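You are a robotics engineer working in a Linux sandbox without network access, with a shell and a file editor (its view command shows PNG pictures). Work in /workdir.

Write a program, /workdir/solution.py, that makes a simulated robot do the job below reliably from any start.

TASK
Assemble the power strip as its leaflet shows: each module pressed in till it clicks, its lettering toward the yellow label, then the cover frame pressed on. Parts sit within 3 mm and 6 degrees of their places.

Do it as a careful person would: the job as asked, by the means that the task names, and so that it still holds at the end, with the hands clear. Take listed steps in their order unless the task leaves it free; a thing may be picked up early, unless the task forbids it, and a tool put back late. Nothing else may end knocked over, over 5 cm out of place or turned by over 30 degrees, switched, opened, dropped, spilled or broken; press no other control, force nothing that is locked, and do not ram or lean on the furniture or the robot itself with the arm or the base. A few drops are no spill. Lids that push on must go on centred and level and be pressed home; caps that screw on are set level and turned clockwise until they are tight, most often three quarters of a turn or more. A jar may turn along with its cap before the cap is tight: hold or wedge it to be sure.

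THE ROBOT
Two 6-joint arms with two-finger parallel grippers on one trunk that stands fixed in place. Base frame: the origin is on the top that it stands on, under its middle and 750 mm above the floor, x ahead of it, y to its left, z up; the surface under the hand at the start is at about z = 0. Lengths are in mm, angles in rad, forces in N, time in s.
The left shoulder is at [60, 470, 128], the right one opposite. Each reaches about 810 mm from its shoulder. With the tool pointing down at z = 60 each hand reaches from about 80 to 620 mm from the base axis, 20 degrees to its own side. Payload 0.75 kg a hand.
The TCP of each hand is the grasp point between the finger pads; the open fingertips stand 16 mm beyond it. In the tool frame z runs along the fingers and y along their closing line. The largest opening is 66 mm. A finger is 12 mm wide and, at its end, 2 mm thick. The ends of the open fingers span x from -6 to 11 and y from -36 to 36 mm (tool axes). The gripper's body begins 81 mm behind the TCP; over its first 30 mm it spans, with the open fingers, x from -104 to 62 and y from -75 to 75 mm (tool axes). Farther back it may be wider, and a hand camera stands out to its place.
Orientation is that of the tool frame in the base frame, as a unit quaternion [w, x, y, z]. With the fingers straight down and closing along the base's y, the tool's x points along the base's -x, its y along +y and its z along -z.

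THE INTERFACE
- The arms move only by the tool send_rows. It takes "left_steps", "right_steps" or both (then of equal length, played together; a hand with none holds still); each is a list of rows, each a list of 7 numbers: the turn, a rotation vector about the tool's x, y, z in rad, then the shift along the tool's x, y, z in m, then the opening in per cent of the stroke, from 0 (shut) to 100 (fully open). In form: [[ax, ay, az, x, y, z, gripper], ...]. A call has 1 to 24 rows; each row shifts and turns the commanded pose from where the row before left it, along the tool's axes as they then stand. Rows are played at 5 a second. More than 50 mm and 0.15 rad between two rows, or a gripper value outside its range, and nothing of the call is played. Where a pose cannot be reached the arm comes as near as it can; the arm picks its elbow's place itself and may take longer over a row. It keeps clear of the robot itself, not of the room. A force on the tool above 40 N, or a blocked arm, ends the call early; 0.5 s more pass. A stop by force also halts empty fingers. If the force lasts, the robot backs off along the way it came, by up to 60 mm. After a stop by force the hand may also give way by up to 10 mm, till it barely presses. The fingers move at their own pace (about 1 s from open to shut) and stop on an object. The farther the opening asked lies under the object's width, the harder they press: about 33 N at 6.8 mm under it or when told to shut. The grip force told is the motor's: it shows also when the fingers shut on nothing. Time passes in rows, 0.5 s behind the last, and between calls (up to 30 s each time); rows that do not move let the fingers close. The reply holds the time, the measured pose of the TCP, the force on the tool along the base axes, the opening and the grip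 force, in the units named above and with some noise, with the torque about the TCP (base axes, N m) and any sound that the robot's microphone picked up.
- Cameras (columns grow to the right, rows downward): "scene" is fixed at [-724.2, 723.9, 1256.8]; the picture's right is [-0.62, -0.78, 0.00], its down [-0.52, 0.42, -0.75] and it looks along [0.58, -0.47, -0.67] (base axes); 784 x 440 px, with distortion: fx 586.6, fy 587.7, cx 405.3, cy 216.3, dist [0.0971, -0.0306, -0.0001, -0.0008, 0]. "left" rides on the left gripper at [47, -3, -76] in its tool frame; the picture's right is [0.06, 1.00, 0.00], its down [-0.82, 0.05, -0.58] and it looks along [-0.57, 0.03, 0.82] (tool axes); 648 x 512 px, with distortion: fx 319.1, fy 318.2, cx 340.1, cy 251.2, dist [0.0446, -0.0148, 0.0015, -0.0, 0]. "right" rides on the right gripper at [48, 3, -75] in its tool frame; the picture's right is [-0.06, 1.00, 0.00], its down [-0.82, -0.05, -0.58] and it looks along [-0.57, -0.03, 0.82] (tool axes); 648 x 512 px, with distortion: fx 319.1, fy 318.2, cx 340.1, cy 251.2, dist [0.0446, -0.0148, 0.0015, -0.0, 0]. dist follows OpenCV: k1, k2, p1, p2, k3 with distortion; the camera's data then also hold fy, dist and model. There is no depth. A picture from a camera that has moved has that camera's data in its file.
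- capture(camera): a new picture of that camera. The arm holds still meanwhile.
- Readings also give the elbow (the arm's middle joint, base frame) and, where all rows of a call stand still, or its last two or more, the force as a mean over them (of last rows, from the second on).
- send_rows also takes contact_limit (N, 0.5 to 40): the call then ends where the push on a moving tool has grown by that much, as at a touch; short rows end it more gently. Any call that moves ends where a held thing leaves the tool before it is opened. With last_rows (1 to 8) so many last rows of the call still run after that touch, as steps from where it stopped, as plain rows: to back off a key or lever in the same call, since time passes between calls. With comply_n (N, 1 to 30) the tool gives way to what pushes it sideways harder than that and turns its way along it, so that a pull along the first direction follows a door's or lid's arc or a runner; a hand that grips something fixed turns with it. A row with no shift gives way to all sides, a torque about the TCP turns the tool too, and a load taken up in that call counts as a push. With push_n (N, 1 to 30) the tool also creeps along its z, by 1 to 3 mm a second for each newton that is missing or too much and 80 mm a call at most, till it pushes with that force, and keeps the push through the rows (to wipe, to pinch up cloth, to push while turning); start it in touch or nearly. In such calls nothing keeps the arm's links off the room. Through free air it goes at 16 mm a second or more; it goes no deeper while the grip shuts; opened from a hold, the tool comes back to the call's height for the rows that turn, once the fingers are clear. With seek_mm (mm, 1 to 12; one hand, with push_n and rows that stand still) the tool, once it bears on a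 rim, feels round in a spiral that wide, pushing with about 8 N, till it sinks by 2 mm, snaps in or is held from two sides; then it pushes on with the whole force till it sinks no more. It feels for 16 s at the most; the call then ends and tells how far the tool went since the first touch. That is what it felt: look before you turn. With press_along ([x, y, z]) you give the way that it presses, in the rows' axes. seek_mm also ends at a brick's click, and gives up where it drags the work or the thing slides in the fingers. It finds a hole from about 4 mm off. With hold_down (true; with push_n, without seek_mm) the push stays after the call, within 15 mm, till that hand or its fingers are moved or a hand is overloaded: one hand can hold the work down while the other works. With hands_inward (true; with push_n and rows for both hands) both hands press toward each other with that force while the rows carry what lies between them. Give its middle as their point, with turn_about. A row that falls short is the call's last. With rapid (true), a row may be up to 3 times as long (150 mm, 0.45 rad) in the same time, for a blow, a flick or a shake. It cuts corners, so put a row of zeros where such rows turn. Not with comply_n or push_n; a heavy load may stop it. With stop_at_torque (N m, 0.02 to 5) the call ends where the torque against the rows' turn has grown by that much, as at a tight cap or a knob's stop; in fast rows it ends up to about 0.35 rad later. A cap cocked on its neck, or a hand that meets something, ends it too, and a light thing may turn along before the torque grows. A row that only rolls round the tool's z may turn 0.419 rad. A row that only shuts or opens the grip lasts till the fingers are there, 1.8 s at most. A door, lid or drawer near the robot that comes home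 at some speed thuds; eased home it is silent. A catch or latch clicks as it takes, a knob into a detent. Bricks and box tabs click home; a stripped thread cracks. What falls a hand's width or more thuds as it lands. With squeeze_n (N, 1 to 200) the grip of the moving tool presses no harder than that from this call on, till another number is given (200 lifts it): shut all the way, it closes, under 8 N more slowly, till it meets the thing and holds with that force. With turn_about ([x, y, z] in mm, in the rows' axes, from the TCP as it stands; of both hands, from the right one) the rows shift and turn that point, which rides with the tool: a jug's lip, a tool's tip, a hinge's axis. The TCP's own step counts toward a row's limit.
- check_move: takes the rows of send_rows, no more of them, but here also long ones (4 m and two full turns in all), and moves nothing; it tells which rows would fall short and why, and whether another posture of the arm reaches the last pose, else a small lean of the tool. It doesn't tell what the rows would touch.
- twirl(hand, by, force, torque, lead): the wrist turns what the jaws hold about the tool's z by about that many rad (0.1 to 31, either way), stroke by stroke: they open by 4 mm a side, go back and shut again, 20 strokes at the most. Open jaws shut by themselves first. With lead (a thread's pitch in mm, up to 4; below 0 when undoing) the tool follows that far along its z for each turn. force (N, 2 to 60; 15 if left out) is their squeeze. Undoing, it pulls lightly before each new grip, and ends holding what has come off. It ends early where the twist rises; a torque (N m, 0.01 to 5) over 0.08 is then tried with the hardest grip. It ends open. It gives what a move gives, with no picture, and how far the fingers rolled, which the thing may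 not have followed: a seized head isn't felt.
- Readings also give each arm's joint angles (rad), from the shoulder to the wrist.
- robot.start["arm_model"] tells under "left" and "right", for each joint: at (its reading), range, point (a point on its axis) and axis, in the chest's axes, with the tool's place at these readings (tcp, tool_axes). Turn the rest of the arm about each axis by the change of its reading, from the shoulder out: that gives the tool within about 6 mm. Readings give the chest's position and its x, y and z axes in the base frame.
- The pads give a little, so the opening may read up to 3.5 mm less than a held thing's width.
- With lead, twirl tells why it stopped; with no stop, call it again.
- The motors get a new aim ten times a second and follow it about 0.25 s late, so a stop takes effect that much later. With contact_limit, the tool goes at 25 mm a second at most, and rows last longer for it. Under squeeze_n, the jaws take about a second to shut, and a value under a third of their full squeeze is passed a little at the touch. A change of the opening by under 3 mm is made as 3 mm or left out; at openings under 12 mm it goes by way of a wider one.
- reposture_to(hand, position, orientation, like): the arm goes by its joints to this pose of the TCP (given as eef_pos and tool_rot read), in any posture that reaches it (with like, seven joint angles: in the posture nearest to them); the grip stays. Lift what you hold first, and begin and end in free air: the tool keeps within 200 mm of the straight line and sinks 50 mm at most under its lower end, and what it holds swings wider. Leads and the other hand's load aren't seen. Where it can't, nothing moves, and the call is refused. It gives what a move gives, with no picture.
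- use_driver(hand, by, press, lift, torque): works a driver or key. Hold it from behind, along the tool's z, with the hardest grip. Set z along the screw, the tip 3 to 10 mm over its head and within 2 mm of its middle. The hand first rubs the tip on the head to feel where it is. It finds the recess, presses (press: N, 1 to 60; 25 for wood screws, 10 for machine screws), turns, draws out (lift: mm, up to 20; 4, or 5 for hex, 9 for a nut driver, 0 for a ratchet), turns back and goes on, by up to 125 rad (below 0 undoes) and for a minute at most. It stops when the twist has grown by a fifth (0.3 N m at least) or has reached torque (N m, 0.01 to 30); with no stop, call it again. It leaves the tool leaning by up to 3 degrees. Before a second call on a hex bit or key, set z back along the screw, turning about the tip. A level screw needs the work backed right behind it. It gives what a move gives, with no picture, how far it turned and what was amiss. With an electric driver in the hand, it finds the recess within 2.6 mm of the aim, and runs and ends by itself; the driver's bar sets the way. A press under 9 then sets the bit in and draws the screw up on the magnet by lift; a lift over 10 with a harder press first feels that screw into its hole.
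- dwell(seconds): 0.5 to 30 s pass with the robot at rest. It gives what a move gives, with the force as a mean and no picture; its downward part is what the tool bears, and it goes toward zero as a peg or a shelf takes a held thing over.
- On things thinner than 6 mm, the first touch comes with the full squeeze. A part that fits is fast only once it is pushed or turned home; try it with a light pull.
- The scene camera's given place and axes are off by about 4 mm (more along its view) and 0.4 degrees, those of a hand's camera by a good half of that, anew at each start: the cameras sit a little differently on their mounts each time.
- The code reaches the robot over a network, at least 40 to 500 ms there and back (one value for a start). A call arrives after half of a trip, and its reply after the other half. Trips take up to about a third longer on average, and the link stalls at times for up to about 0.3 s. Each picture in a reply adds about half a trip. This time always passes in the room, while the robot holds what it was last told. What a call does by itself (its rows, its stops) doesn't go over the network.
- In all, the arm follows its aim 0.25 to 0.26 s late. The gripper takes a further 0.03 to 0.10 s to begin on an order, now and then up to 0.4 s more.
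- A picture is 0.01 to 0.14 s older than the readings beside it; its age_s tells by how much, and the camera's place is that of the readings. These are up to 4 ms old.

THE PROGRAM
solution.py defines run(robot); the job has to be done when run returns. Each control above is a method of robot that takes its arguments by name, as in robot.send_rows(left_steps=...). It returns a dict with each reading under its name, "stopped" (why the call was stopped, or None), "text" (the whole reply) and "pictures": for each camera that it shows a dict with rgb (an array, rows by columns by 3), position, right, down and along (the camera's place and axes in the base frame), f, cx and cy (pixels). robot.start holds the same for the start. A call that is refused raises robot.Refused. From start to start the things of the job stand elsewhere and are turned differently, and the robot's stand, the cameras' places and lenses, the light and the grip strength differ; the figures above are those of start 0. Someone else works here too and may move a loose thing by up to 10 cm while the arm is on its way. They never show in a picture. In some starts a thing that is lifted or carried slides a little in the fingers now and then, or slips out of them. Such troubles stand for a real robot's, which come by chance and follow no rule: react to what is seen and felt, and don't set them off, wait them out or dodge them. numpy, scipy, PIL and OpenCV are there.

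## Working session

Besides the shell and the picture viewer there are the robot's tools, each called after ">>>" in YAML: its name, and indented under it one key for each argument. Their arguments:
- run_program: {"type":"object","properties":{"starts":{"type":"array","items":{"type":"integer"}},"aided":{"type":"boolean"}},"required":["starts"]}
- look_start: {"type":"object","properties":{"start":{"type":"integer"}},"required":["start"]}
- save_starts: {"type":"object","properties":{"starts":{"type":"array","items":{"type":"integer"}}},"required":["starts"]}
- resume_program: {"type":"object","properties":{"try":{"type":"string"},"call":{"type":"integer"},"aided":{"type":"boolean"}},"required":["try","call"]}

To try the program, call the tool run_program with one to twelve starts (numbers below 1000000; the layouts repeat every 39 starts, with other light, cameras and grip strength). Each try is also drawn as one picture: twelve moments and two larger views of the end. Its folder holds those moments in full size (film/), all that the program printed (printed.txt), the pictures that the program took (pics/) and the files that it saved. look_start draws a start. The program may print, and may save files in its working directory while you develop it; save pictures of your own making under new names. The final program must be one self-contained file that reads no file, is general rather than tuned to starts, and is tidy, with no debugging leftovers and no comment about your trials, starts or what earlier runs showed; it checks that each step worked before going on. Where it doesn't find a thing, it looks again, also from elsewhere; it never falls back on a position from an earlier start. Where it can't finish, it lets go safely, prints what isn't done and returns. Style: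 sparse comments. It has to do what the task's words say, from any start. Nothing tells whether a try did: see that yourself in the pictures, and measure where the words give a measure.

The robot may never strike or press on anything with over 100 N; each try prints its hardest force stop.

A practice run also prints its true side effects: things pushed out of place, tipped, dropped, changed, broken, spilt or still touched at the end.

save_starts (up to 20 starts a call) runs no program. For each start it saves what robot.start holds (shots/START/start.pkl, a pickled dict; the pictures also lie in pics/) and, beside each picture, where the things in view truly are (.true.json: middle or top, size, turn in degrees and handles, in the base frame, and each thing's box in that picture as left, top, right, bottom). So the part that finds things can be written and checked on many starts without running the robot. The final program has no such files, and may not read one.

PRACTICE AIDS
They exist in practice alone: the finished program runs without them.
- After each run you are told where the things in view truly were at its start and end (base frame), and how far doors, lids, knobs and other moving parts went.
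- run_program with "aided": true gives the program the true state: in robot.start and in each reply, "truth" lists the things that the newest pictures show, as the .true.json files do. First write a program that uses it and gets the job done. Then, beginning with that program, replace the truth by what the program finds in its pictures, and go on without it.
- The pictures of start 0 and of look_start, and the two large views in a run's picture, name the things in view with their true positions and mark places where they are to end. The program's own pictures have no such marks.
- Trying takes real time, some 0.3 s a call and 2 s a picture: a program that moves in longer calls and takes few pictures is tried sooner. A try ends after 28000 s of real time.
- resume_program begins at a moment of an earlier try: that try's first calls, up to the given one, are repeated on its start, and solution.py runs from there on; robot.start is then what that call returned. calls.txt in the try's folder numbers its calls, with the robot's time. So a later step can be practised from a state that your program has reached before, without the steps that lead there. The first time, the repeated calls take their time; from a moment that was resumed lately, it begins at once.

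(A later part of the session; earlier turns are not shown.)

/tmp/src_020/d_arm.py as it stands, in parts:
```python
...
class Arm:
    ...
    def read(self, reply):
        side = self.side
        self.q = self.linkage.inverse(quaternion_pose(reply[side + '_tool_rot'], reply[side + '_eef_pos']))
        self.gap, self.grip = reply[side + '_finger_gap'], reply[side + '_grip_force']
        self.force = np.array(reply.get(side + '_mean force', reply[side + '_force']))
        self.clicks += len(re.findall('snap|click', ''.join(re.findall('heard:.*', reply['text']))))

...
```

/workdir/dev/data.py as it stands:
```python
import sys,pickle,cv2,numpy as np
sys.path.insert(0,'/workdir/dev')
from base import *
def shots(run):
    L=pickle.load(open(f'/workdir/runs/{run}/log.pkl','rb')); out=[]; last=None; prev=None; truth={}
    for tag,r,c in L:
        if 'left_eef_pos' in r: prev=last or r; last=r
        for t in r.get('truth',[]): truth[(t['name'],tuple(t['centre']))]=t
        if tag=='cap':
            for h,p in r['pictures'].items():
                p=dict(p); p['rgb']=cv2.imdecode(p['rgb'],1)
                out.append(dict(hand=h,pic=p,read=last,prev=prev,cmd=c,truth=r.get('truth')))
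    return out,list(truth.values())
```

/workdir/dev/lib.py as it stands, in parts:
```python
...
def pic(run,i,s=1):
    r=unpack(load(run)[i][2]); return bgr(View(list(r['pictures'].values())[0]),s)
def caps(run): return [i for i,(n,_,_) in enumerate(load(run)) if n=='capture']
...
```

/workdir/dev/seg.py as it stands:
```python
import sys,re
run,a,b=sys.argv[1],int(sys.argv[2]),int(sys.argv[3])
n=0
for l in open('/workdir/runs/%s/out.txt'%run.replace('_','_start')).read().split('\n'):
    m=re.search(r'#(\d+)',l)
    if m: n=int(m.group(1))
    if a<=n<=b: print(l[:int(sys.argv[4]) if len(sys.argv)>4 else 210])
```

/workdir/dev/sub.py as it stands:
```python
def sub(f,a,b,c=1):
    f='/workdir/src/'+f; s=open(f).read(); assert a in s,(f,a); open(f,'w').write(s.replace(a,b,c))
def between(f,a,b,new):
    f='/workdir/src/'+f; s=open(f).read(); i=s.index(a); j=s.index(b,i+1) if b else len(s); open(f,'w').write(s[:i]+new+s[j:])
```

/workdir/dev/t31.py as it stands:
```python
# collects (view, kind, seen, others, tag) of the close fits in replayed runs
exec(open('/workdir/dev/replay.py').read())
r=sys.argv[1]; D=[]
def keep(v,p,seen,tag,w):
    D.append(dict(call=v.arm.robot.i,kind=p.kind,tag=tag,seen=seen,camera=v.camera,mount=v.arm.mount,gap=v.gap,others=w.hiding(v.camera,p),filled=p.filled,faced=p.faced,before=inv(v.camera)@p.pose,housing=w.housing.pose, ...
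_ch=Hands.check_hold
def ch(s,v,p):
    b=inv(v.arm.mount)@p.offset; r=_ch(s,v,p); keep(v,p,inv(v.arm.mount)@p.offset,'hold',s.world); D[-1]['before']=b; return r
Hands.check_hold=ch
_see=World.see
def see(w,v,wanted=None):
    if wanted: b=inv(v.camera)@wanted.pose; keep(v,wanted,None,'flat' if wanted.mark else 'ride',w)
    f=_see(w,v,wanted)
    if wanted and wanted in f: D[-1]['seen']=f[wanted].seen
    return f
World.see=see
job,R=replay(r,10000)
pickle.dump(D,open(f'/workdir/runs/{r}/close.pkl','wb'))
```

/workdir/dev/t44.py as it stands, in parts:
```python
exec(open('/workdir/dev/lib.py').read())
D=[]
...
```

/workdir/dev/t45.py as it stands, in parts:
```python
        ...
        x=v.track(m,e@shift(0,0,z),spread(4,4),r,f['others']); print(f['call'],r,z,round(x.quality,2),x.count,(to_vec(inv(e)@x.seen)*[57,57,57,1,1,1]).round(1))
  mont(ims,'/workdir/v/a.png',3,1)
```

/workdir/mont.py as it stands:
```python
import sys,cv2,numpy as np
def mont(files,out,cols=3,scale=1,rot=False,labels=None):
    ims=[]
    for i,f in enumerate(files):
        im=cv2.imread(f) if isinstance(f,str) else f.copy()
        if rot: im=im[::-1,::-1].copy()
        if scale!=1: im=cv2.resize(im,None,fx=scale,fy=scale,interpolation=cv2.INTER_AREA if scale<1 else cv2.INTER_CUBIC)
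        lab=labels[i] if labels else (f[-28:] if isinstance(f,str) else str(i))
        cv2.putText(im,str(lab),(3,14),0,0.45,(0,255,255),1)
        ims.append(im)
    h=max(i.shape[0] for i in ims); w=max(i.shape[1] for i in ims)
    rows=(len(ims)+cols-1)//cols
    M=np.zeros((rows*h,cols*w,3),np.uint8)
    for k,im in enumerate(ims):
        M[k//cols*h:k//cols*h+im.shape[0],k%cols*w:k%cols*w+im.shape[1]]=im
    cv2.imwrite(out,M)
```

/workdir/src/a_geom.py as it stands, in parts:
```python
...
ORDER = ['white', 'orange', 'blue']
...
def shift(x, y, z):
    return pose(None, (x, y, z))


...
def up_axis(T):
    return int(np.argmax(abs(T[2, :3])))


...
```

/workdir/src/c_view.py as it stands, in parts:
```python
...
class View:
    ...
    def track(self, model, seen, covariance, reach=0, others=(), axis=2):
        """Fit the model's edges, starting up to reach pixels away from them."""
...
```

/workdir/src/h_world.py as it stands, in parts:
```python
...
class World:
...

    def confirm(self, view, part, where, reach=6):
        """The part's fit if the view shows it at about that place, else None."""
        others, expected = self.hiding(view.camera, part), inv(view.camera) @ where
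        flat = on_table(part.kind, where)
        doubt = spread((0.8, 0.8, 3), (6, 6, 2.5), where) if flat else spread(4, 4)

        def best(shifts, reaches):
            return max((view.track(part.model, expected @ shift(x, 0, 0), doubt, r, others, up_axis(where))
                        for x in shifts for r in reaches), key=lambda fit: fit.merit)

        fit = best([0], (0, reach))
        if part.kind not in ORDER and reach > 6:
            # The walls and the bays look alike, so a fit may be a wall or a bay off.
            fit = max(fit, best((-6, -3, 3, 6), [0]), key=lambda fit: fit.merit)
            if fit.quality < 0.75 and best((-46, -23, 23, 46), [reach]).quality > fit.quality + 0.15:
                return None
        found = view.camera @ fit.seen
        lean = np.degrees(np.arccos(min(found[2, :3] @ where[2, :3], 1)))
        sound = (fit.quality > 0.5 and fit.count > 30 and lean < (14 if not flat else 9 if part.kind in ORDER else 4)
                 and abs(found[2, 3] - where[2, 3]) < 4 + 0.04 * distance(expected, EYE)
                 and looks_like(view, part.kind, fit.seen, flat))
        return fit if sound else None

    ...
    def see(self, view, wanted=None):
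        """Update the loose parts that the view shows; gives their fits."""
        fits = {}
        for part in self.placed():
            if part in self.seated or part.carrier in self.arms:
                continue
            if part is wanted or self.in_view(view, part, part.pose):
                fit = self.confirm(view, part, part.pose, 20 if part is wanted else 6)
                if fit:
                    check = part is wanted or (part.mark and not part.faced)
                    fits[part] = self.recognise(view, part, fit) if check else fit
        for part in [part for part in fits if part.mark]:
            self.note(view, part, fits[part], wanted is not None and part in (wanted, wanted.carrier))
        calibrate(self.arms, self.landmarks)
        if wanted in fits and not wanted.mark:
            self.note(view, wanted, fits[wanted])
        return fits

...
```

```bash
cd /workdir && cat > /tmp/e8.py <<'E'
exec(open('/workdir/dev/sub.py').read())
between('h_world.py','''        def best(shifts, reaches):''','''        found = view.camera @ fit.seen''','''        def best(shifts, reaches):
            return max((view.track(part.model, expected @ shift(x, 0, z), doubt, r, others, up_axis(where))
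                        for x, z in shifts for r in reaches), key=lambda fit: fit.merit)

        if not closely:
            fit = best([(0, 0)], (0, 6))
        elif part.kind in ORDER:
            fit = best([(0, 0), (0, -4), (0, 4)], (0, 6, 20))
        else:
            # The walls and the bays look alike, so a fit may be a wall or a bay off.
            fit = best([(x, 0) for x in (0, -3, 3, -6, 6)], (0, 20))
            if fit.quality < 0.75 and best([(x, 0) for x in (-46, -23, 23, 46)], [20]).quality > fit.quality + 0.15:
                return None
''')
sub('h_world.py','def confirm(self, view, part, where, reach=6):','def confirm(self, view, part, where, closely=False):')
sub('h_world.py','self.confirm(view, part, part.pose, 20 if part is wanted else 6)','self.confirm(view, part, part.pose, part is wanted)')
E
python /tmp/e8.py; python dev/seg.py 020_32 292 415 190 | grep -v "bear\|'heard"; python dev/seg.py 020_27 140 200 190 | grep -v "bear\|'heard"
```

```text
   #293 see c0.76
   #295 see c0.68
   #301 hold True [ 0.1 -0.3 -0.2  0.5  1.5  0.3] gap 57.0 rel [ -0.1  -0.6  -2.9  36.1 108.3  34.5] ('co', 370, -25, 49, -91, 1)
#301 INSERT cover None tilt 0.0
   #302 r stopped in row 5 (right hand): the held thing left the tool; the commanded pose is now the [] F [ 6.56 17.69 -0.18] z 98.3
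#302 TROUBLE Failed the right arm stopped in row 5 (right hand): the held thing left the tool; the commanded pose is now the measured one
#303 FIND cover
   #310 see h0.54
   #310 see 
   #310 search 2 missing ['cover']
   #313 see h0.54
   #313 see 
   #313 see 
   #313 search 3 missing ['cover']
   #339 see h0.54
   #339 see 
   #339 see 
   #339 see h0.51
   #339 see 
   #339 see 
   #339 see 
   #339 see 
   #339 see h0.50
   #339 see h0.51
   #339 see h0.52
   #339 see 
   #339 see 
   #339 search 13 missing ['cover']
#339 TROUBLE Failed the cover is not to be found
#339 FIND cover
   #346 see 
   #346 see 
   #346 search 2 missing ['housing', 'cover']
   #349 see 
   #349 see 
   #349 see 
   #349 search 3 missing ['housing', 'cover']
   #374 see 
   #374 see 
   #374 see 
   #374 see 
   #374 see 
   #374 see 
   #374 see 
   #374 see 
   #374 see 
   #374 see 
   #374 see 
   #374 see 
   #374 ADOPT housing [254.   9.  15.] lean 0 up 2 faced True ['0.57', '0.55', '0.53', '0.53'] ('st', 260, 7, 15, -88, 0)
   #374 ADOPT cover [262.   9.  37.] lean 13 up 2 faced True ['0.56', '0.61', '0.68', '0.61', '0.61', '0.54', '0.55', '0.60', '0.51', '0.59'] ('co', 268, 8, 42, -89, 15)
   #374 search 12 missing []
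   #374 lodged False [-15.2  -0.8  -0.7   0.    8.4   5.3]
#374 PICK cover left [262.  10.  41.] tilt 15.0 faced True
   #378 see h0.56 c0.66
   #380 see h0.71 c0.67
   #386 hold True [-0.2  0.1  0.3 -0.3  0.1  0.3] gap 57.0 rel [-15.4   0.1  -0.5   1.5   7.8  74. ] ('co', 268, 7, 88, -89, 16)
#386 INSERT cover None tilt 0.0
   #388 hold True [-0.1 -0.  -0.   0.   0.1 -0.1] gap 57.0 rel [-0.1 -0.  -0.3 -0.4 -1.2 69.3] ('co', 258, 8, 83, -89, 0)
   #388 see h0.68
   #391 hold True [ 0.1 -0.   0.   0.1  0.  -0.1] gap 57.0 rel [ 0.5 -0.2  0.2  0.3  1.  47.2] ('co', 261, 8, 61, -88, 0)
   #391 see h0.69
   #395 hold True [ 0.3 -0.  -0.  -0.1  0.   0. ] gap 57.0 rel [ 0.1  0.1 -0.1  0.7  0.9 27. ] ('co', 260, 7, 42, -89, 0)
   #395 see h0.68
   #397 lodged True [0. 0. 0. 0. 0. 3.]
   #400 see h0.67 c0.83
   #400 lodged True [ 0.2 -0.1 -0.2 -0.2 -0.   1.4]
#412 PRESSED True
real 748 cpu 166
   #141 see o0.81 b0.86
   #146 l stopped in row 5 (left hand): the held thing left the tool; the commanded pose is now the  [] F [-4.6 15.6 -3.8] z 84.1
#146 TROUBLE Failed the left arm stopped in row 5 (left hand): the held thing left the tool; the commanded pose is now the measured one
#148 FIND orange
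   #154 see c0.78 b0.94 b0.76
   #154 see b0.71
   #154 ADOPT orange [186. -90.  13.] lean 0 up 2 faced True ['0.85', '0.82'] ('or', 186, -92, 13, 151, 0)
   #154 search 2 missing []
#154 PICK orange left [185. -90.  13.] tilt 0.0 faced True
   #157 see o0.90
   #159 see o0.81
   #165 hold True [ 0.2 -0.   0.1  0.7  0.2  0.9] gap 40.8 rel [   0.    -0.2 -142.8  332.3    9.7   36. ] ('or', 186, -92, 50, 151, 0)
#165 INSERT orange 2 tilt 0.0
   #167 l stopped in row 22 (left hand): the held thing left the tool; the commanded pose is now the [] F [ 0.5  1.6 -1.3] z 115.6
#167 TROUBLE Failed the left arm stopped in row 22 (left hand): the held thing left the tool; the commanded pose is now the measured one
#168 FIND orange
   #174 see h0.60
   #174 see c0.79 b0.73 b0.71
   #174 ADOPT orange [ 81. 126.  44.] lean 22 up 2 faced True ['0.81', '0.74'] ('or', 83, 127, 45, -6, 23)
   #174 search 2 missing []
   #174 lodged False [10.4 20.4 57.7 93.2  3.3 15.9]
#174 PICK orange left [ 81. 126.  45.] tilt 22.0 faced True
   #177 see h0.77 c0.73 o0.82 b0.75
   #179 see h0.72 c0.68 o0.82 b0.74
   #185 hold True [-0.1  0.  -0.1  0.3  0.1 -0.3] gap 40.8 rel [11.  21.1 57.5 90.6  3.1 79.1] ('or', 83, 126, 93, -6, 23)
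#185 INSERT orange 2 tilt 0.0
   #187 hold True [ 0.3 -0.5  0.1 -0.   0.1 -0.1] gap 40.8 rel [ 0.  -0.9  0.2 -1.8  2.2 63. ] ('or', 45, 211, 77, -66, 1)
   #187 see h0.80 b0.76 b0.98
   #190 hold True [ 0.4  0.   0.  -0.1 -0.   0.2] gap 40.8 rel [-0.1  0.4  0.3 -2.8  0.6 39.2] ('or', 44, 211, 53, -66, 1)
   #190 see h0.79 b0.80
   #194 hold True [ 0.2 -0.4 -0.1  0.   0.  -0.1] gap 40.8 rel [ 0.2 -0.3 -0.9 -2.3 -0.1 24. ] ('or', 43, 210, 38, -67, 1)
   #194 see h0.78 b0.83
   #196 lodged True [0.  0.  0.  0.  0.  8.5]
   #199 see h0.81 o0.86 b0.77 b0.98
   #199 lodged True [-0.6 -0.6 -0.7  0.1 -0.  10. ]
```

```bash
cd /workdir && cat > dev/pics.py <<'E'
exec(open('/workdir/dev/lib.py').read())
S=[]
for a in sys.argv[1:]:
    r,lo,hi=a.split(':'); r=r.replace('_','_start'); S+=[(r,i) for i in caps(r) if int(lo)<=i<=int(hi)]
mont([pic(r,i,.55) for r,i in S],'/workdir/v/a.png',5,1,labels=[f'{r[9:]}#{i}' for r,i in S])
E
python dev/pics.py 020_32:296:316 020_32:340:372 020_27:168:182
```

```text
(no output)
```

View /workdir/v/a.png

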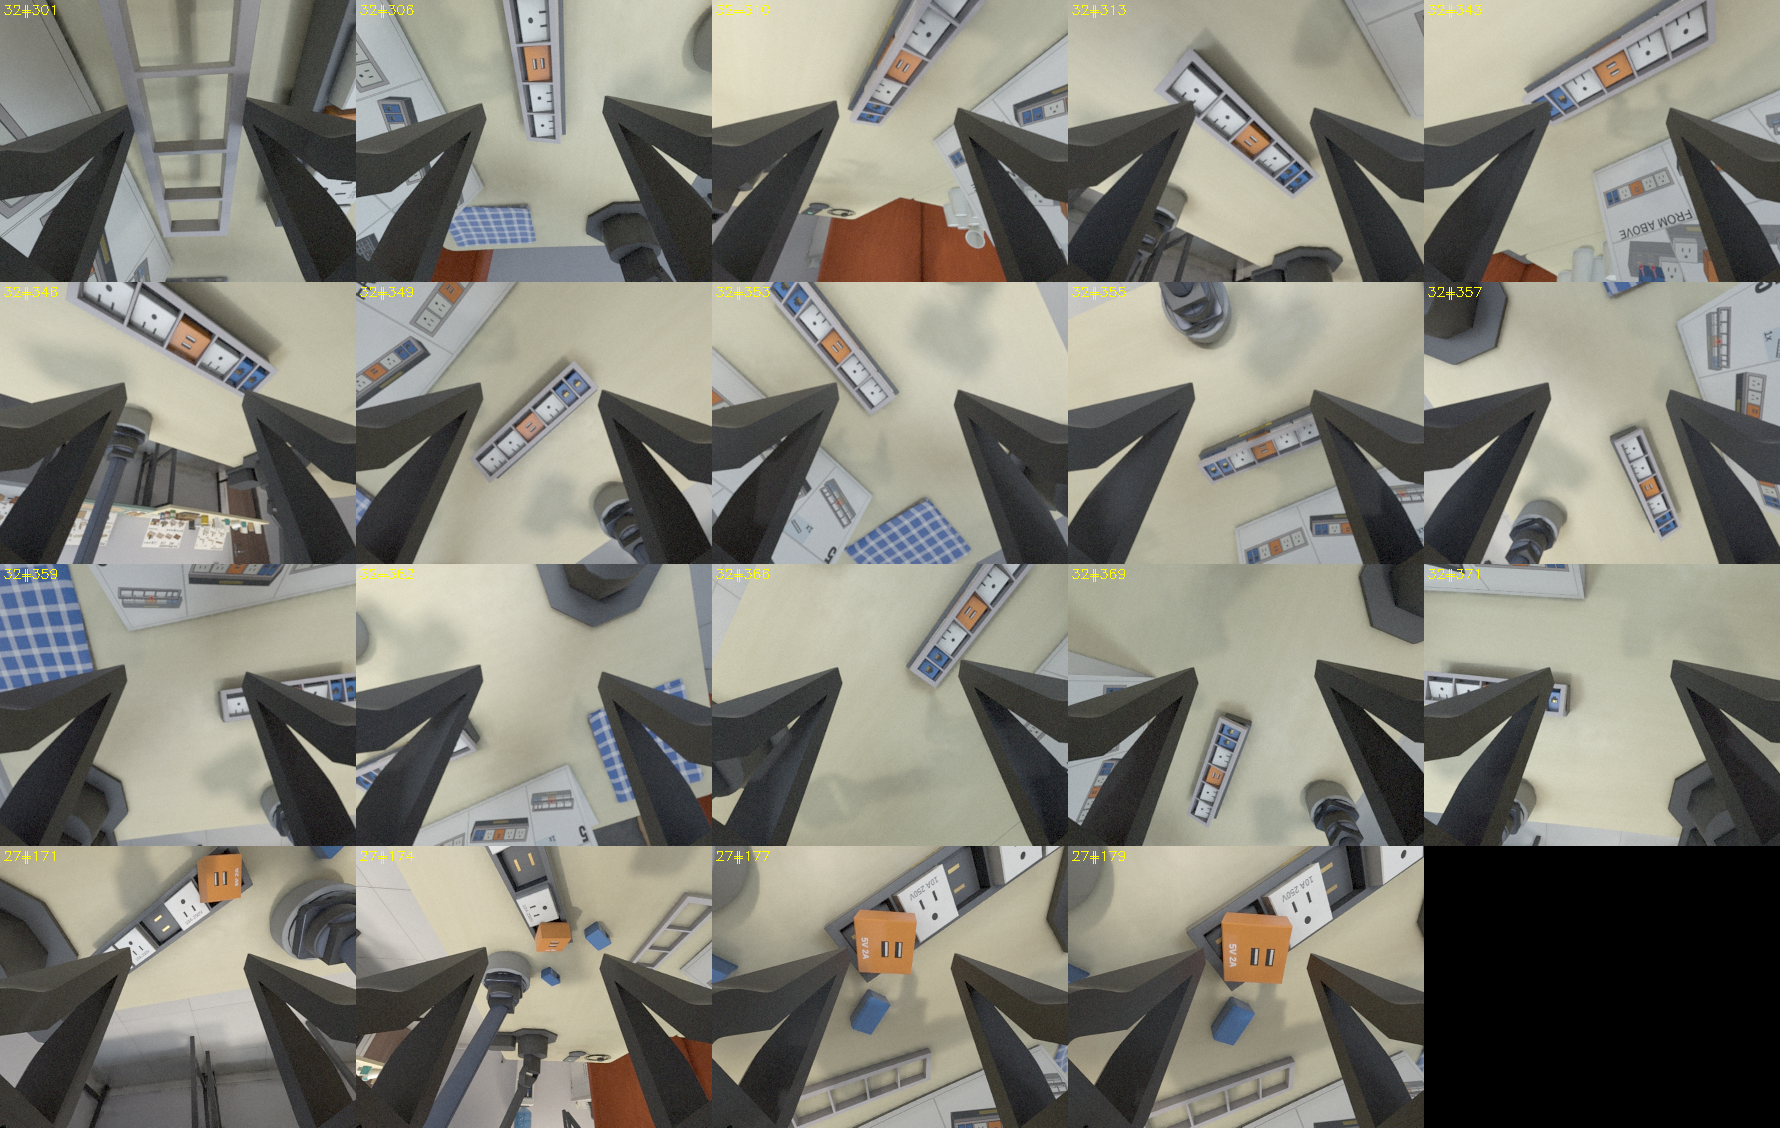

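```bash
cd /workdir; ls; ls src dev; wc -l src/*; cat build.sh
```

```text
__pycache__
build.sh
dev
mont.py
pics
runs
shots
solution.py
src
start0
tab.py
v
dev:
a.txt
b.txt
base.py
brief.py
check.py
collect.py
cov.pkl
data.py
ef.py
ex2.py
ex3.py
ex4.py
ex5.py
ex6.py
ex7.py
ex8.py
ex9.py
fit1.pkl
fit2.pkl
fit3.pkl
hook.py
inject.py
lib.py
pics.py
replay.py
seg.py
sub.py
t1.py
t10.py
t11.py
t12.py
t13.py
t14.py
t15.py
t16.py
t17.py
t18.py
t19.py
t2.py
t20.py
t21.py
t22.py
t23.py
t24.py
t25.py
t26.py
t27.py
t28.py
t29.py
t3.py
t30.py
t31.py
t32.py
t33.py
t34.py
t35.py
t36.py
t37.py
t38.py
t39.py
t4.py
t40.py
t41.py
t42.py
t43.py
t44.py
t45.py
t46.py
t5.py
t6.py
t7.py
t8.py
t9.py
trace.py

src:
a_geom.py
b_model.py
c_view.py
d_arm.py
e_space.py
f_find.py
g_calibrate.py
h_world.py
i_plan.py
j_job.py
  147 src/a_geom.py
  119 src/b_model.py
  189 src/c_view.py
  154 src/d_arm.py
  109 src/e_space.py
  214 src/f_find.py
   63 src/g_calibrate.py
  331 src/h_world.py
  185 src/i_plan.py
  371 src/j_job.py
 1882 total
#!/bin/bash
# build.sh [dev files...]: concatenates src/ (and the given dev files) into solution.py
cd /workdir
python - "$@" <<'P'
import glob,sys
parts=[open(f).read().strip('\n') for f in sorted(glob.glob('src/[a-z]_*.py'))+sys.argv[1:]]
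open('solution.py','w').write('\n\n\n'.join(parts)+'\n')
P
python -m py_compile solution.py && wc -l solution.py
```

```bash
cd /workdir; cat src/a_geom.py src/b_model.py src/c_view.py
```

```text
"""Assemble the modular power strip: sockets, charger, data modules, then the cover frame.

The hand cameras fit edge models to the parts. Those fits also calibrate the arms' joint offsets
as the work goes on. Lengths are in mm; poses are 4x4 matrices.
"""
import functools
import itertools
import re

import cv2
import numpy as np
from scipy.sparse.csgraph import dijkstra

# The leaflet's layout in the housing's frame. The yellow label and the lettering face -y.
BAYS = [('white', -94.0), ('white', -48.0), ('orange', -2.0), ('white', 44.0), ('blue', 79.5), ('blue', 104.5)]
ORDER = ['white', 'orange', 'blue']
SIZE = {'white': (42, 42, 26), 'orange': (42, 42, 26), 'blue': (21, 42, 26),
        'housing': (248, 58, 30), 'cover': (248, 58, 12)}
PLAY, BAY_DEPTH = 0.7, 14.0
# On a module's face: the outlines of its dark holes, anticlockwise, and patches (x0, x1, y0, y1, shade).
HOLES = {'white': [[(x - 1.1, -8.9), (x + 1.1, -8.9), (x + 1.1, -1.1), (x - 1.1, -1.1)] for x in (-6.3, 6.3)]
         + [[(3 * np.cos(a), 9 + 3 * np.sin(a)) for a in np.arange(8) * np.pi / 4]],
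         'orange': [[(-6.5, y - 2.5), (6.5, y - 2.5), (6.5, y + 2.5), (-6.5, y + 2.5)] for y in (0, 10)],
         'blue': [[(-5.9, 2), (5.9, 2), (5.9, 10.7), (2.9, 10.7), (2.9, 13.9), (-2.9, 13.9), (-2.9, 10.7), (-5.9, 10.7)]]}
PATCHES = {'white': [(-13, 13, -16.5, -12.4, -0.25)],
           'orange': [(-8.5, 8.5, -16.5, -12.3, -0.4)],
           'blue': [(-3.8, 3.8, 2, 6, -0.4), (-7.5, 7.5, -16.8, -12.4, 0.8)]}
LEAFLET_WIDTH, LEAFLET_HEIGHT, LEAFLET_LEAN, LEAFLET_DEPTH = 420.0, 265.0, 134.0, 193.0

# A finger's outline in the tool frame (y from the pad outward): the tip's corners and two edges.
FINGER = np.array([[8.2, 0.6, 17.6], [-1.7, 0.1, 16.3], [-25.2, 6.6, -48.6], [17.9, 21.8, -31.0]])
TIP = np.array([3.0, 0.0, 16.5])
STROKE = 66.0
EYE = np.eye(4)


class Failed(Exception):
    """A step did not work; the caller may try again."""


def pose(rotation=None, position=(0, 0, 0)):
    T = np.eye(4)
    if rotation is not None:
        T[:3, :3] = rotation
    T[:3, 3] = position
    return T


def shift(x, y, z):
    return pose(None, (x, y, z))


def from_vec(v):
    return pose(cv2.Rodrigues(np.array(v[:3], float))[0], v[3:])


def to_vec(T):
    return np.r_[cv2.Rodrigues(T[:3, :3].copy())[0].ravel(), T[:3, 3]]


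def turn(axis, degrees):
    return from_vec(np.eye(6)['xyz'.index(axis)] * np.radians(degrees))


def inv(T):
    return pose(T[:3, :3].T, -T[:3, :3].T @ T[:3, 3])


def apply(T, points):
    return np.asarray(points) @ T[:3, :3].T + T[:3, 3]


def adjoint(T):
    A = np.kron(np.eye(2), T[:3, :3])
    A[3:, :3] = np.cross(T[:3, 3], T[:3, :3].T).T
    return A


def quaternion_pose(q, position):
    q = np.array(q, float) / np.linalg.norm(q)
    K = np.cross(q[1:], np.eye(3)).T
    return pose(np.eye(3) + 2 * q[0] * K + 2 * K @ K, position)


def angle(T):
    return np.degrees(np.arccos(np.clip((np.trace(T[:3, :3]) - 1) / 2, -1, 1)))


def distance(A, B):
    return np.linalg.norm(A[:3, 3] - B[:3, 3])


def raised(T, height):
    return shift(0, 0, height) @ T


def up_axis(T):
    return int(np.argmax(abs(T[2, :3])))


def levelled(T):
    """The nearest pose that has one of its axes vertical."""
    k = up_axis(T)
    correction = from_vec(np.r_[np.cross(T[:3, k] * np.sign(T[2, k]), [0, 0, 1]), 0, 0, 0])
    R = correction[:3, :3] @ T[:3, :3]
    return pose(R, T[:3, 3])


def pointing_down(x, y, z, yaw, tilt=0.0):
    """A tool pose; yaw 0 has the camera on the -x side, and a positive tilt lifts the camera."""
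    return shift(x, y, z) @ turn('z', yaw) @ turn('y', 180 + tilt)


def corners(size):
    return np.array(list(itertools.product((-0.5, 0.5), repeat=3))) * size


def spread(degrees, mm, T=EYE):
    """The covariance of the pose T, given along the axes that T is expressed in."""
    A = np.kron(np.eye(2), T[:3, :3])
    return A.T @ np.diag(np.r_[np.radians(np.ones(3) * degrees), np.ones(3) * mm] ** 2) @ A


def ramp(values, zero, one):
    return np.clip((values - zero) / (one - zero), 0, 1)


def resting(kind, T):
    """The pose set down on the table, on the face that is lowest."""
    T = levelled(T)
    T[2, 3] = SIZE[kind][up_axis(T)] / 2
    return T


def seat(bay):
    """Where the module of that bay, or the cover (None), ends up in the housing's frame."""
    top = SIZE['housing'][2] / 2
    if bay is None:
        return shift(0, 0, top + SIZE['cover'][2] / 2)
    kind, x = BAYS[bay]
    return shift(x, 0, top - BAY_DEPTH + SIZE[kind][2] / 2)


def entry(bay):
    """How high above its seat the part begins to enter, and how high it is let go."""
    return (12.0, 3.0) if bay is None else (BAY_DEPTH, 8.5)


class Model:
    """Points along a part's edges. An edge is (from, to, normal, other normal, role, darker side)."""

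    def __init__(self, edges, step, solids=()):
        rows, roles = [], []
        for a, b, n1, n2, role, dark in edges:
            a, b = np.array(a, float), np.array(b, float)
            length = np.linalg.norm(b - a)
            n = max(1, int((length - 1.5) / step))
            for t in 0.75 + (np.arange(n) + 0.5) / n * (length - 1.5):
                rows.append([a + (b - a) * t / length, (b - a) / length, n1, n2, dark])
                roles.append(role)
        self.points, self.along, self.n1, self.n2, self.dark = np.array(rows, float).transpose(1, 0, 2)
        self.outline, self.fold = np.array(roles) == 'outline', np.array(roles) == 'fold'
        self.step = step
        self.solids = np.array(solids, float).reshape(-1, 2, 3)

    def facing(self, eye):
        sight = eye - self.points
        sight /= np.linalg.norm(sight, axis=1)[:, None]
        a, b = (sight * self.n1).sum(1), (sight * self.n2).sum(1)
        shown = np.select([self.outline, self.fold], [(a > 0) != (b > 0), np.minimum(a, b) > 0.2], np.maximum(a, b) > 0.15)
        return shown & ~behind(eye, self.points, self.solids)


def behind(eye, points, boxes):
    """Which points one of the boxes (low corner, high corner) hides from the eye."""
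    d = (eye - points)[:, None] + 1e-9
    a = (boxes[:, 0] + 0.15 - points[:, None]) / d
    b = (boxes[:, 1] - 0.15 - points[:, None]) / d
    near, far = np.minimum(a, b).max(2), np.maximum(a, b).min(2)
    return ((near < far) & (far > 0) & (near < 1)).any(1)


UP, NONE = (0, 0, 1), (0, 0, 0)
SIDES = np.array([(0, -1, 0), (1, 0, 0), (0, 1, 0), (-1, 0, 0)], float)


def ring(x0, x1, y0, y1, z):
    return np.array([(x0, y0, z), (x1, y0, z), (x1, y1, z), (x0, y1, z)], float)


def contour_edges(points, shade):
    """The edges of a level patch that is lighter (1) or darker (-1) than what lies round it."""
    return [(a, b, UP, UP, 'line', shade * np.cross(b - a, UP) / np.linalg.norm(b - a))
            for a, b in zip(points, np.roll(points, -1, 0))]


def wall_edges(top, outward, depth):
    """The upper and lower edges of four walls, which look darker than what lies beside them."""
    edges, drop = [], np.array([0, 0, depth])
    for a, b, normal in zip(top, np.roll(top, -1, 0), SIDES * outward):
        edges.append((a, b, UP, normal, 'line', -np.array(UP)))
        if depth:
            edges.append((a - drop, b - drop, normal, normal, 'line', UP))
    return edges


def module_rings(kind, bottom=2.0, top=0.7):
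    x, y, z = np.array(SIZE[kind]) / 2
    return [ring(c - x, x - c, c - y, y - c, h) for c, h in ((bottom, -z), (0, bottom - z), (0, z - top), (top, z))]


def module_edges(kind, marked):
    """A chamfered box; without marks it is the same whichever way up it lies."""
    rings = module_rings(kind) if marked else module_rings(kind, 0.8, 0.8)
    edges = []
    for i, j in ((0, 1), (1, 2), (2, 3), (3, 0)):
        normals = [[-np.array(UP), (SIDES[s] - UP) * 0.707, SIDES[s], (SIDES[s] + UP) * 0.707, UP] for s in (i, j)]
        edges += [(r[i], r[j], normals[0][k], normals[0][k + 1], 'outline', NONE) for k, r in enumerate(rings)]
        edges += [(rings[1][j], rings[2][j], SIDES[i], SIDES[j], role, NONE) for role in ('outline', 'fold')]
        for middle, face in (((rings[0] + rings[1]) / 2, -np.array(UP)), ((rings[2] + rings[3]) / 2, UP)):
            edges.append((middle[i], middle[j], SIDES[i], face, 'fold', NONE))
    for hole in HOLES[kind] if marked else ():
        edges += contour_edges(np.c_[hole, np.full(len(hole), SIZE[kind][2] / 2)], -1)
    return edges


@functools.cache
def strip_model(kind, filled=()):
    """The housing or the cover: a bar with one opening per module. filled: the bays that hold theirs."""
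    x, y, z = np.array(SIZE[kind]) / 2
    inner = SIZE['white'][1] / 2 + PLAY
    spans = [(c - SIZE[k][0] / 2 - PLAY, c + SIZE[k][0] / 2 + PLAY) for k, c in BAYS]
    walls = np.r_[-x, np.ravel(spans), x].reshape(-1, 2)
    solids = [((a, -y, -z), (b, y, z)) for a, b in walls] + [((-x, -y, -z), (x, -inner, z)), ((-x, inner, -z), (x, y, z))]
    edges = wall_edges(ring(-x, x, -y, y, z), 1, 2 * z)
    for a, b in spans:
        edges += wall_edges(ring(a, b, -inner, inner, z), -1, 2 * z if kind == 'cover' else 0)
    if kind == 'housing':
        floor = z - BAY_DEPTH
        solids.append(((-x, -y, -z), (x, y, floor)))
        for (_, c), side in itertools.product(BAYS, (-9, 9)):
            edges += contour_edges(ring(c - 6.15, c + 6.15, side - 1.65, side + 1.65, floor + 0.55), 1)
    for bay in filled:
        module, centre = BAYS[bay][0], seat(bay)[:3, 3]
        half = np.array(SIZE[module]) / 2 - 0.3
        solids.append((centre - half, centre + half))
        edges += [(centre + a, centre + b, *rest) for a, b, *rest in module_edges(module, True) if min(a[2], b[2]) > 0]
    return Model(edges, 2.5, solids)


def finger_outline(gap, side):
    return (FINGER + [0, gap / 2, 0]) * [1, side, 1]


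def finger_model(gap):
    edges = []
    for side in (-1, 1):
        f = finger_outline(gap, side)
        edges += [(f[a], f[b], (1, 0, -1), (1, 0, -1), 'line', (f.mean(0) - f[a]) / 30)
                  for a, b in ((0, 1), (1, 2), (0, 3))]
    return Model(edges, 1.5)


MODELS = {kind: Model(module_edges(kind, True), 1.5) for kind in ORDER}
BLANKS = {kind: Model(module_edges(kind, False), 1.5) for kind in ORDER}


class Fit:
    """A part's pose in the camera's frame, its information matrix and the share of edges found."""

    def __init__(self, seen, information, quality, count):
        self.seen, self.information, self.quality, self.count = seen, information, quality, count
        self.merit = quality * count ** 0.15


class View:
    def __init__(self, picture):
        self.rgb = np.asarray(picture['rgb'])
        self.focal = np.array([picture['f'], picture.get('fy', picture['f'])], float)
        self.centre = np.array([picture['cx'], picture['cy']], float)
        self.dist = np.array(picture.get('dist', np.zeros(5)), float)
        u, _, v = np.linalg.svd(np.c_[picture['right'], picture['down'], picture['along']])
        self.read = pose(u @ v, picture['position'])
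        self.height, self.width = self.rgb.shape[:2]
        self.image = cv2.GaussianBlur(np.sqrt(self.rgb.astype(np.float32) / 255 + 0.02), (0, 0), 0.7)
        self.noise = np.median(np.linalg.norm(np.diff(self.image[::4], axis=1), axis=2))
        self.mask = np.zeros((self.height, self.width), np.uint8)

    @property
    def camera(self):
        return self.arm.linkage.forward(self.q + self.arm.offsets) @ self.arm.mount

    def project(self, points):
        xy = points[..., :2] / np.maximum(points[..., 2:], 1)
        x, y = xy[..., 0], xy[..., 1]
        r = np.minimum(x * x + y * y, 2.2)
        k1, k2, p1, p2, k3 = self.dist
        g = 1 + r * (k1 + r * (k2 + r * k3))
        return np.stack([x * g + 2 * p1 * x * y + p2 * (r + 2 * x * x),
                         y * g + p1 * (r + 2 * y * y) + 2 * p2 * x * y], -1) * self.focal + self.centre

    def rays(self, pixels):
        flat = (np.array(pixels, float).reshape(-1, 1, 2) - self.centre) / self.focal
        flat = cv2.undistortPoints(flat, np.eye(3), self.dist).reshape(-1, 2)
        return np.c_[flat, np.ones(len(flat))]

    def onto_plane(self, camera, pixels, height):
        d = self.rays(pixels) @ camera[:3, :3].T
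        return camera[:3, 3] + d * ((height - camera[2, 3]) / np.minimum(d[:, 2], -0.02))[:, None]

    @staticmethod
    def sample(image, pixels):
        grid = pixels.astype(np.float32).reshape(len(pixels), -1, 2)
        values = cv2.remap(image, grid, None, cv2.INTER_LINEAR, borderMode=cv2.BORDER_REPLICATE)
        return values.reshape(pixels.shape[:-1] + image.shape[2:])

    def shows(self, points):
        """Which points (camera frame) lie in the picture and clear of the fingers."""
        p = self.project(points)
        limit = np.array([self.width - 1, self.height - 1])
        inside = ((p > 3) & (p < limit - 3)).all(-1) & (points[..., 2] > 20)
        p = np.clip(p, 0, limit).astype(int)
        return inside & (self.mask[p[..., 1], p[..., 0]] == 0)

    def mask_fingers(self, tool, gap):
        self.mask[:] = 0
        for side in (-1, 1):
            f = finger_outline(gap, side)
            near, far, far_end, near_end = self.project(apply(tool, f))
            outline = [near, far, far_end, far + (far_end - far) * 3, (self.centre[0] + side * 900, 1200),
                       near + (near_end - near) * 4, near_end]
            cv2.fillPoly(self.mask, [np.round(outline).astype(np.int32)], 1)
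        self.mask = cv2.dilate(self.mask, np.ones((9, 9), np.uint8))

    def tones(self):
        """Per pixel, how much it looks like the table and like each kind of module (0 to 1)."""
        log = np.log(cv2.GaussianBlur(self.rgb.astype(np.float32), (0, 0), 1.2) + 8)
        tone = np.dstack([log.mean(2), log[..., 2] - log[..., :2].mean(2), log[..., 0] - log[..., 1]])
        table = tone[::4, ::4][self.mask[::4, ::4] == 0]
        table = table[(table[:, 0] > np.percentile(table[:, 0], 80) - 0.5) & (table[:, 2] < np.median(table[:, 2]) + 0.15)]
        table = table[abs(table[:, 1] - np.percentile(table[:, 1], 20)) < 0.04]
        light, cool, red = (tone - np.median(table, 0)).transpose(2, 0, 1)
        return {'table': ramp(cool, 0.18, 0.09) * ramp(light, -0.85, -0.6) * ramp(red, 0.25, 0.15),
                'white': ramp(cool, 0.07, 0.16) * ramp(cool, 0.55, 0.4) * ramp(light, -0.75, -0.5),
                'pale': ramp(cool, 0.07, 0.16) * ramp(cool, 0.55, 0.4) * ramp(light, -0.45, -0.25),
                'orange': ramp(red, 0.15, 0.35) * ramp(cool, -0.1, -0.3),
                'blue': ramp(cool, 0.42, 0.62) * ramp(red, -0.12, -0.26)}

    def visible(self, model, seen, others):
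        """others: boxes (pose in the camera's frame, size) that may hide the model."""
        points = apply(seen, model.points)
        ok = model.facing(inv(seen)[:3, 3]) & self.shows(points)
        for box, size in others:
            half = np.array(size) / 2
            ok &= ~behind(inv(box)[:3, 3], apply(inv(box), points), np.array([[-half, half]]))
        return np.flatnonzero(ok)

    def profiles(self, model, seen, index, reach):
        """Edge strength across each model point, in steps of half a pixel."""
        points = model.points[index]
        at = self.project(apply(seen, points))
        along = self.project(apply(seen, points + model.along[index])) - at
        density = np.minimum(np.linalg.norm(along, axis=1) * model.step / 4, 1) * np.where(model.fold[index], 0.3, 1)
        along /= np.linalg.norm(along, axis=1)[:, None] + 1e-9
        normal = np.c_[-along[:, 1], along[:, 0]]
        darker = np.sign(((self.project(apply(seen, points + model.dark[index])) - at) * normal).sum(1))
        sight = inv(seen)[:3, 3] - points
        darker *= (sight * model.n2[index]).sum(1) > 0.1 * np.linalg.norm(sight, axis=1)
        offsets = np.arange(-reach - 1, reach + 1.1, 0.5)
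        grid = (at[:, None, None] + offsets[:, None, None] * normal[:, None, None]
                + np.array([-1.5, 0, 1.5])[:, None] * along[:, None, None])
        line = self.sample(self.image, grid).mean(2)
        step = line[:, 2:] - line[:, :-2]
        strength = np.linalg.norm(step, axis=2) * (step.sum(2) * darker[:, None] <= 0)
        return at, normal, offsets[1:-1], strength, density

    def jacobian(self, seen, points, normal):
        p = apply(seen, points)
        n = normal * self.focal / p[:, 2:]
        g = np.c_[n, -(n * p[:, :2]).sum(1) / p[:, 2]] @ seen[:3, :3]
        return np.c_[np.cross(points, g), g]

    def search(self, model, seen, others, reach, axis):
        """The best of a grid of shifts, turns about one of the model's axes, and distances."""
        index = self.visible(model, seen, others)
        if len(index) < 12:
            return seen
        index = index[::1 + len(index) // 200]
        at, normal, offsets, strength, _ = self.profiles(model, seen, index, reach + 10)
        around = cv2.blur(strength, (15, 1))
        score = cv2.blur(strength / (strength + around + 2 * self.noise + 0.005), (3, 1))
        pivot = model.points[index].mean(0)
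        J = self.jacobian(seen, model.points[index], normal) @ adjoint(shift(*pivot))
        centre = apply(seen, pivot)
        moves = np.zeros((6, 4))
        moves[3:, :3] = seen[:3, :3].T @ np.c_[np.eye(3)[:, :2] * centre[2] / self.focal, centre]
        moves[axis, 3] = 1
        moves[:, 2:] /= np.percentile(abs(J @ moves[:, 2:]), 90, axis=0) + 1e-6
        slide, bend = np.arange(-reach, reach + 0.1, 1 + reach // 12), np.linspace(-1, 1, 5) * min(reach / 2, 5)
        grid = np.stack(np.meshgrid(slide, slide, bend, bend), -1).reshape(-1, 4).astype(np.float32)
        column = np.rint((grid @ (J @ moves).T.astype(np.float32) - offsets[0]) * 2).astype(np.int32)
        total = score[np.arange(len(index)), np.clip(column, 0, len(offsets) - 1)].mean(1)
        best = grid[np.argmax(total - 0.01 * (grid ** 2).sum(1) / reach ** 2)]
        return seen @ shift(*pivot) @ from_vec(moves @ best) @ shift(*-pivot)

    def track(self, model, seen, covariance, reach=0, others=(), axis=2):
        """Fit the model's edges, starting up to reach pixels away from them."""
        start, prior = seen, np.linalg.inv(covariance)
        if reach:
            seen = self.search(model, seen, others, reach, axis)
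        for radius in (4, 3, 2, 2):
            index = self.visible(model, seen, others)
            if len(index) < 12:
                return Fit(seen, np.zeros((6, 6)), 0.0, len(index))
            at, normal, offsets, strength, density = self.profiles(model, seen, index, radius)
            left, middle, right = strength[:, :-2], strength[:, 1:-1], strength[:, 2:]
            merit = ((middle >= left) & (middle > right)) * np.sqrt(np.minimum(middle, 0.06)) \
                * np.exp(-(offsets[1:-1] / radius) ** 2)
            peak = np.arange(len(index)), merit.argmax(1)
            a, b, c = left[peak], middle[peak], right[peak]
            found = offsets[1:-1][peak[1]] + 0.25 * np.clip((a - c) / np.minimum(a - 2 * b + c, -1e-9), -1, 1)
            trust = np.clip((b - 1.5 * self.noise - 0.003) / 0.025, 0, 1) * (merit[peak] > 0)
            target, points, scale = at + found[:, None] * normal, model.points[index], radius / 4
            for _ in range(3):
                error = ((target - self.project(apply(seen, points))) * normal).sum(1)
                J = self.jacobian(seen, points, normal)
                weight = 0.3 * density * trust / (scale ** 2 + error ** 2)
                information = J.T @ (J * weight[:, None])
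                gradient = J.T @ (weight * error) - prior @ to_vec(inv(start) @ seen)
                seen = seen @ from_vec(np.linalg.solve(information + prior, gradient))
        tolerance = np.hypot(0.7, 0.25 * self.focal[0] / np.median(apply(seen, points)[:, 2]))
        return Fit(seen, information, np.mean(np.exp(-(error / tolerance) ** 2) * (trust > 0.1)), len(index))

    def face_match(self, kind, seen):
        """How well the module's face shows its marks there (0 to 1); None if that face is out of sight."""
        x, y, z = np.array(SIZE[kind]) / 2
        gx, gy = np.meshgrid(np.arange(2 - x, x - 1.9, 0.5), np.arange(2 - y, y - 1.9, 0.5))
        points = apply(seen, np.stack([gx, gy, np.full_like(gx, z)], -1))
        centre, shown = apply(seen, (0, 0, z)), self.shows(points)
        mm_per_pixel = centre[2] / self.focal[0]
        slant = -centre @ seen[:3, 2] / np.linalg.norm(centre)
        if slant < 0.25 or mm_per_pixel / slant > 2.5 or shown.mean() < 0.75:
            return None
        marks = np.zeros(gx.shape, np.float32)
        cv2.fillPoly(marks, [np.rint((hole - np.array([2 - x, 2 - y])) * 2).astype(np.int32) for hole in HOLES[kind]], -1)
        for x0, x1, y0, y1, shade in PATCHES[kind]:
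            marks[(gx >= x0) & (gx <= x1) & (gy >= y0) & (gy <= y1)] = shade
        colour = self.sample(self.image, self.project(points))
        grey = colour[..., 0] - colour[..., 2] if kind == 'orange' else colour.mean(2)
        a, b = (cv2.GaussianBlur(m, (0, 0), s) - cv2.GaussianBlur(m, (0, 0), 12)
                for m, s in ((grey / colour.mean(), 2), (marks, np.hypot(2, 2.5 * mm_per_pixel / slant))))
        a, b = a[shown], b[shown]
        return float(np.mean(a * b) / (b.std() * np.hypot(a.std(), 0.02)))
```

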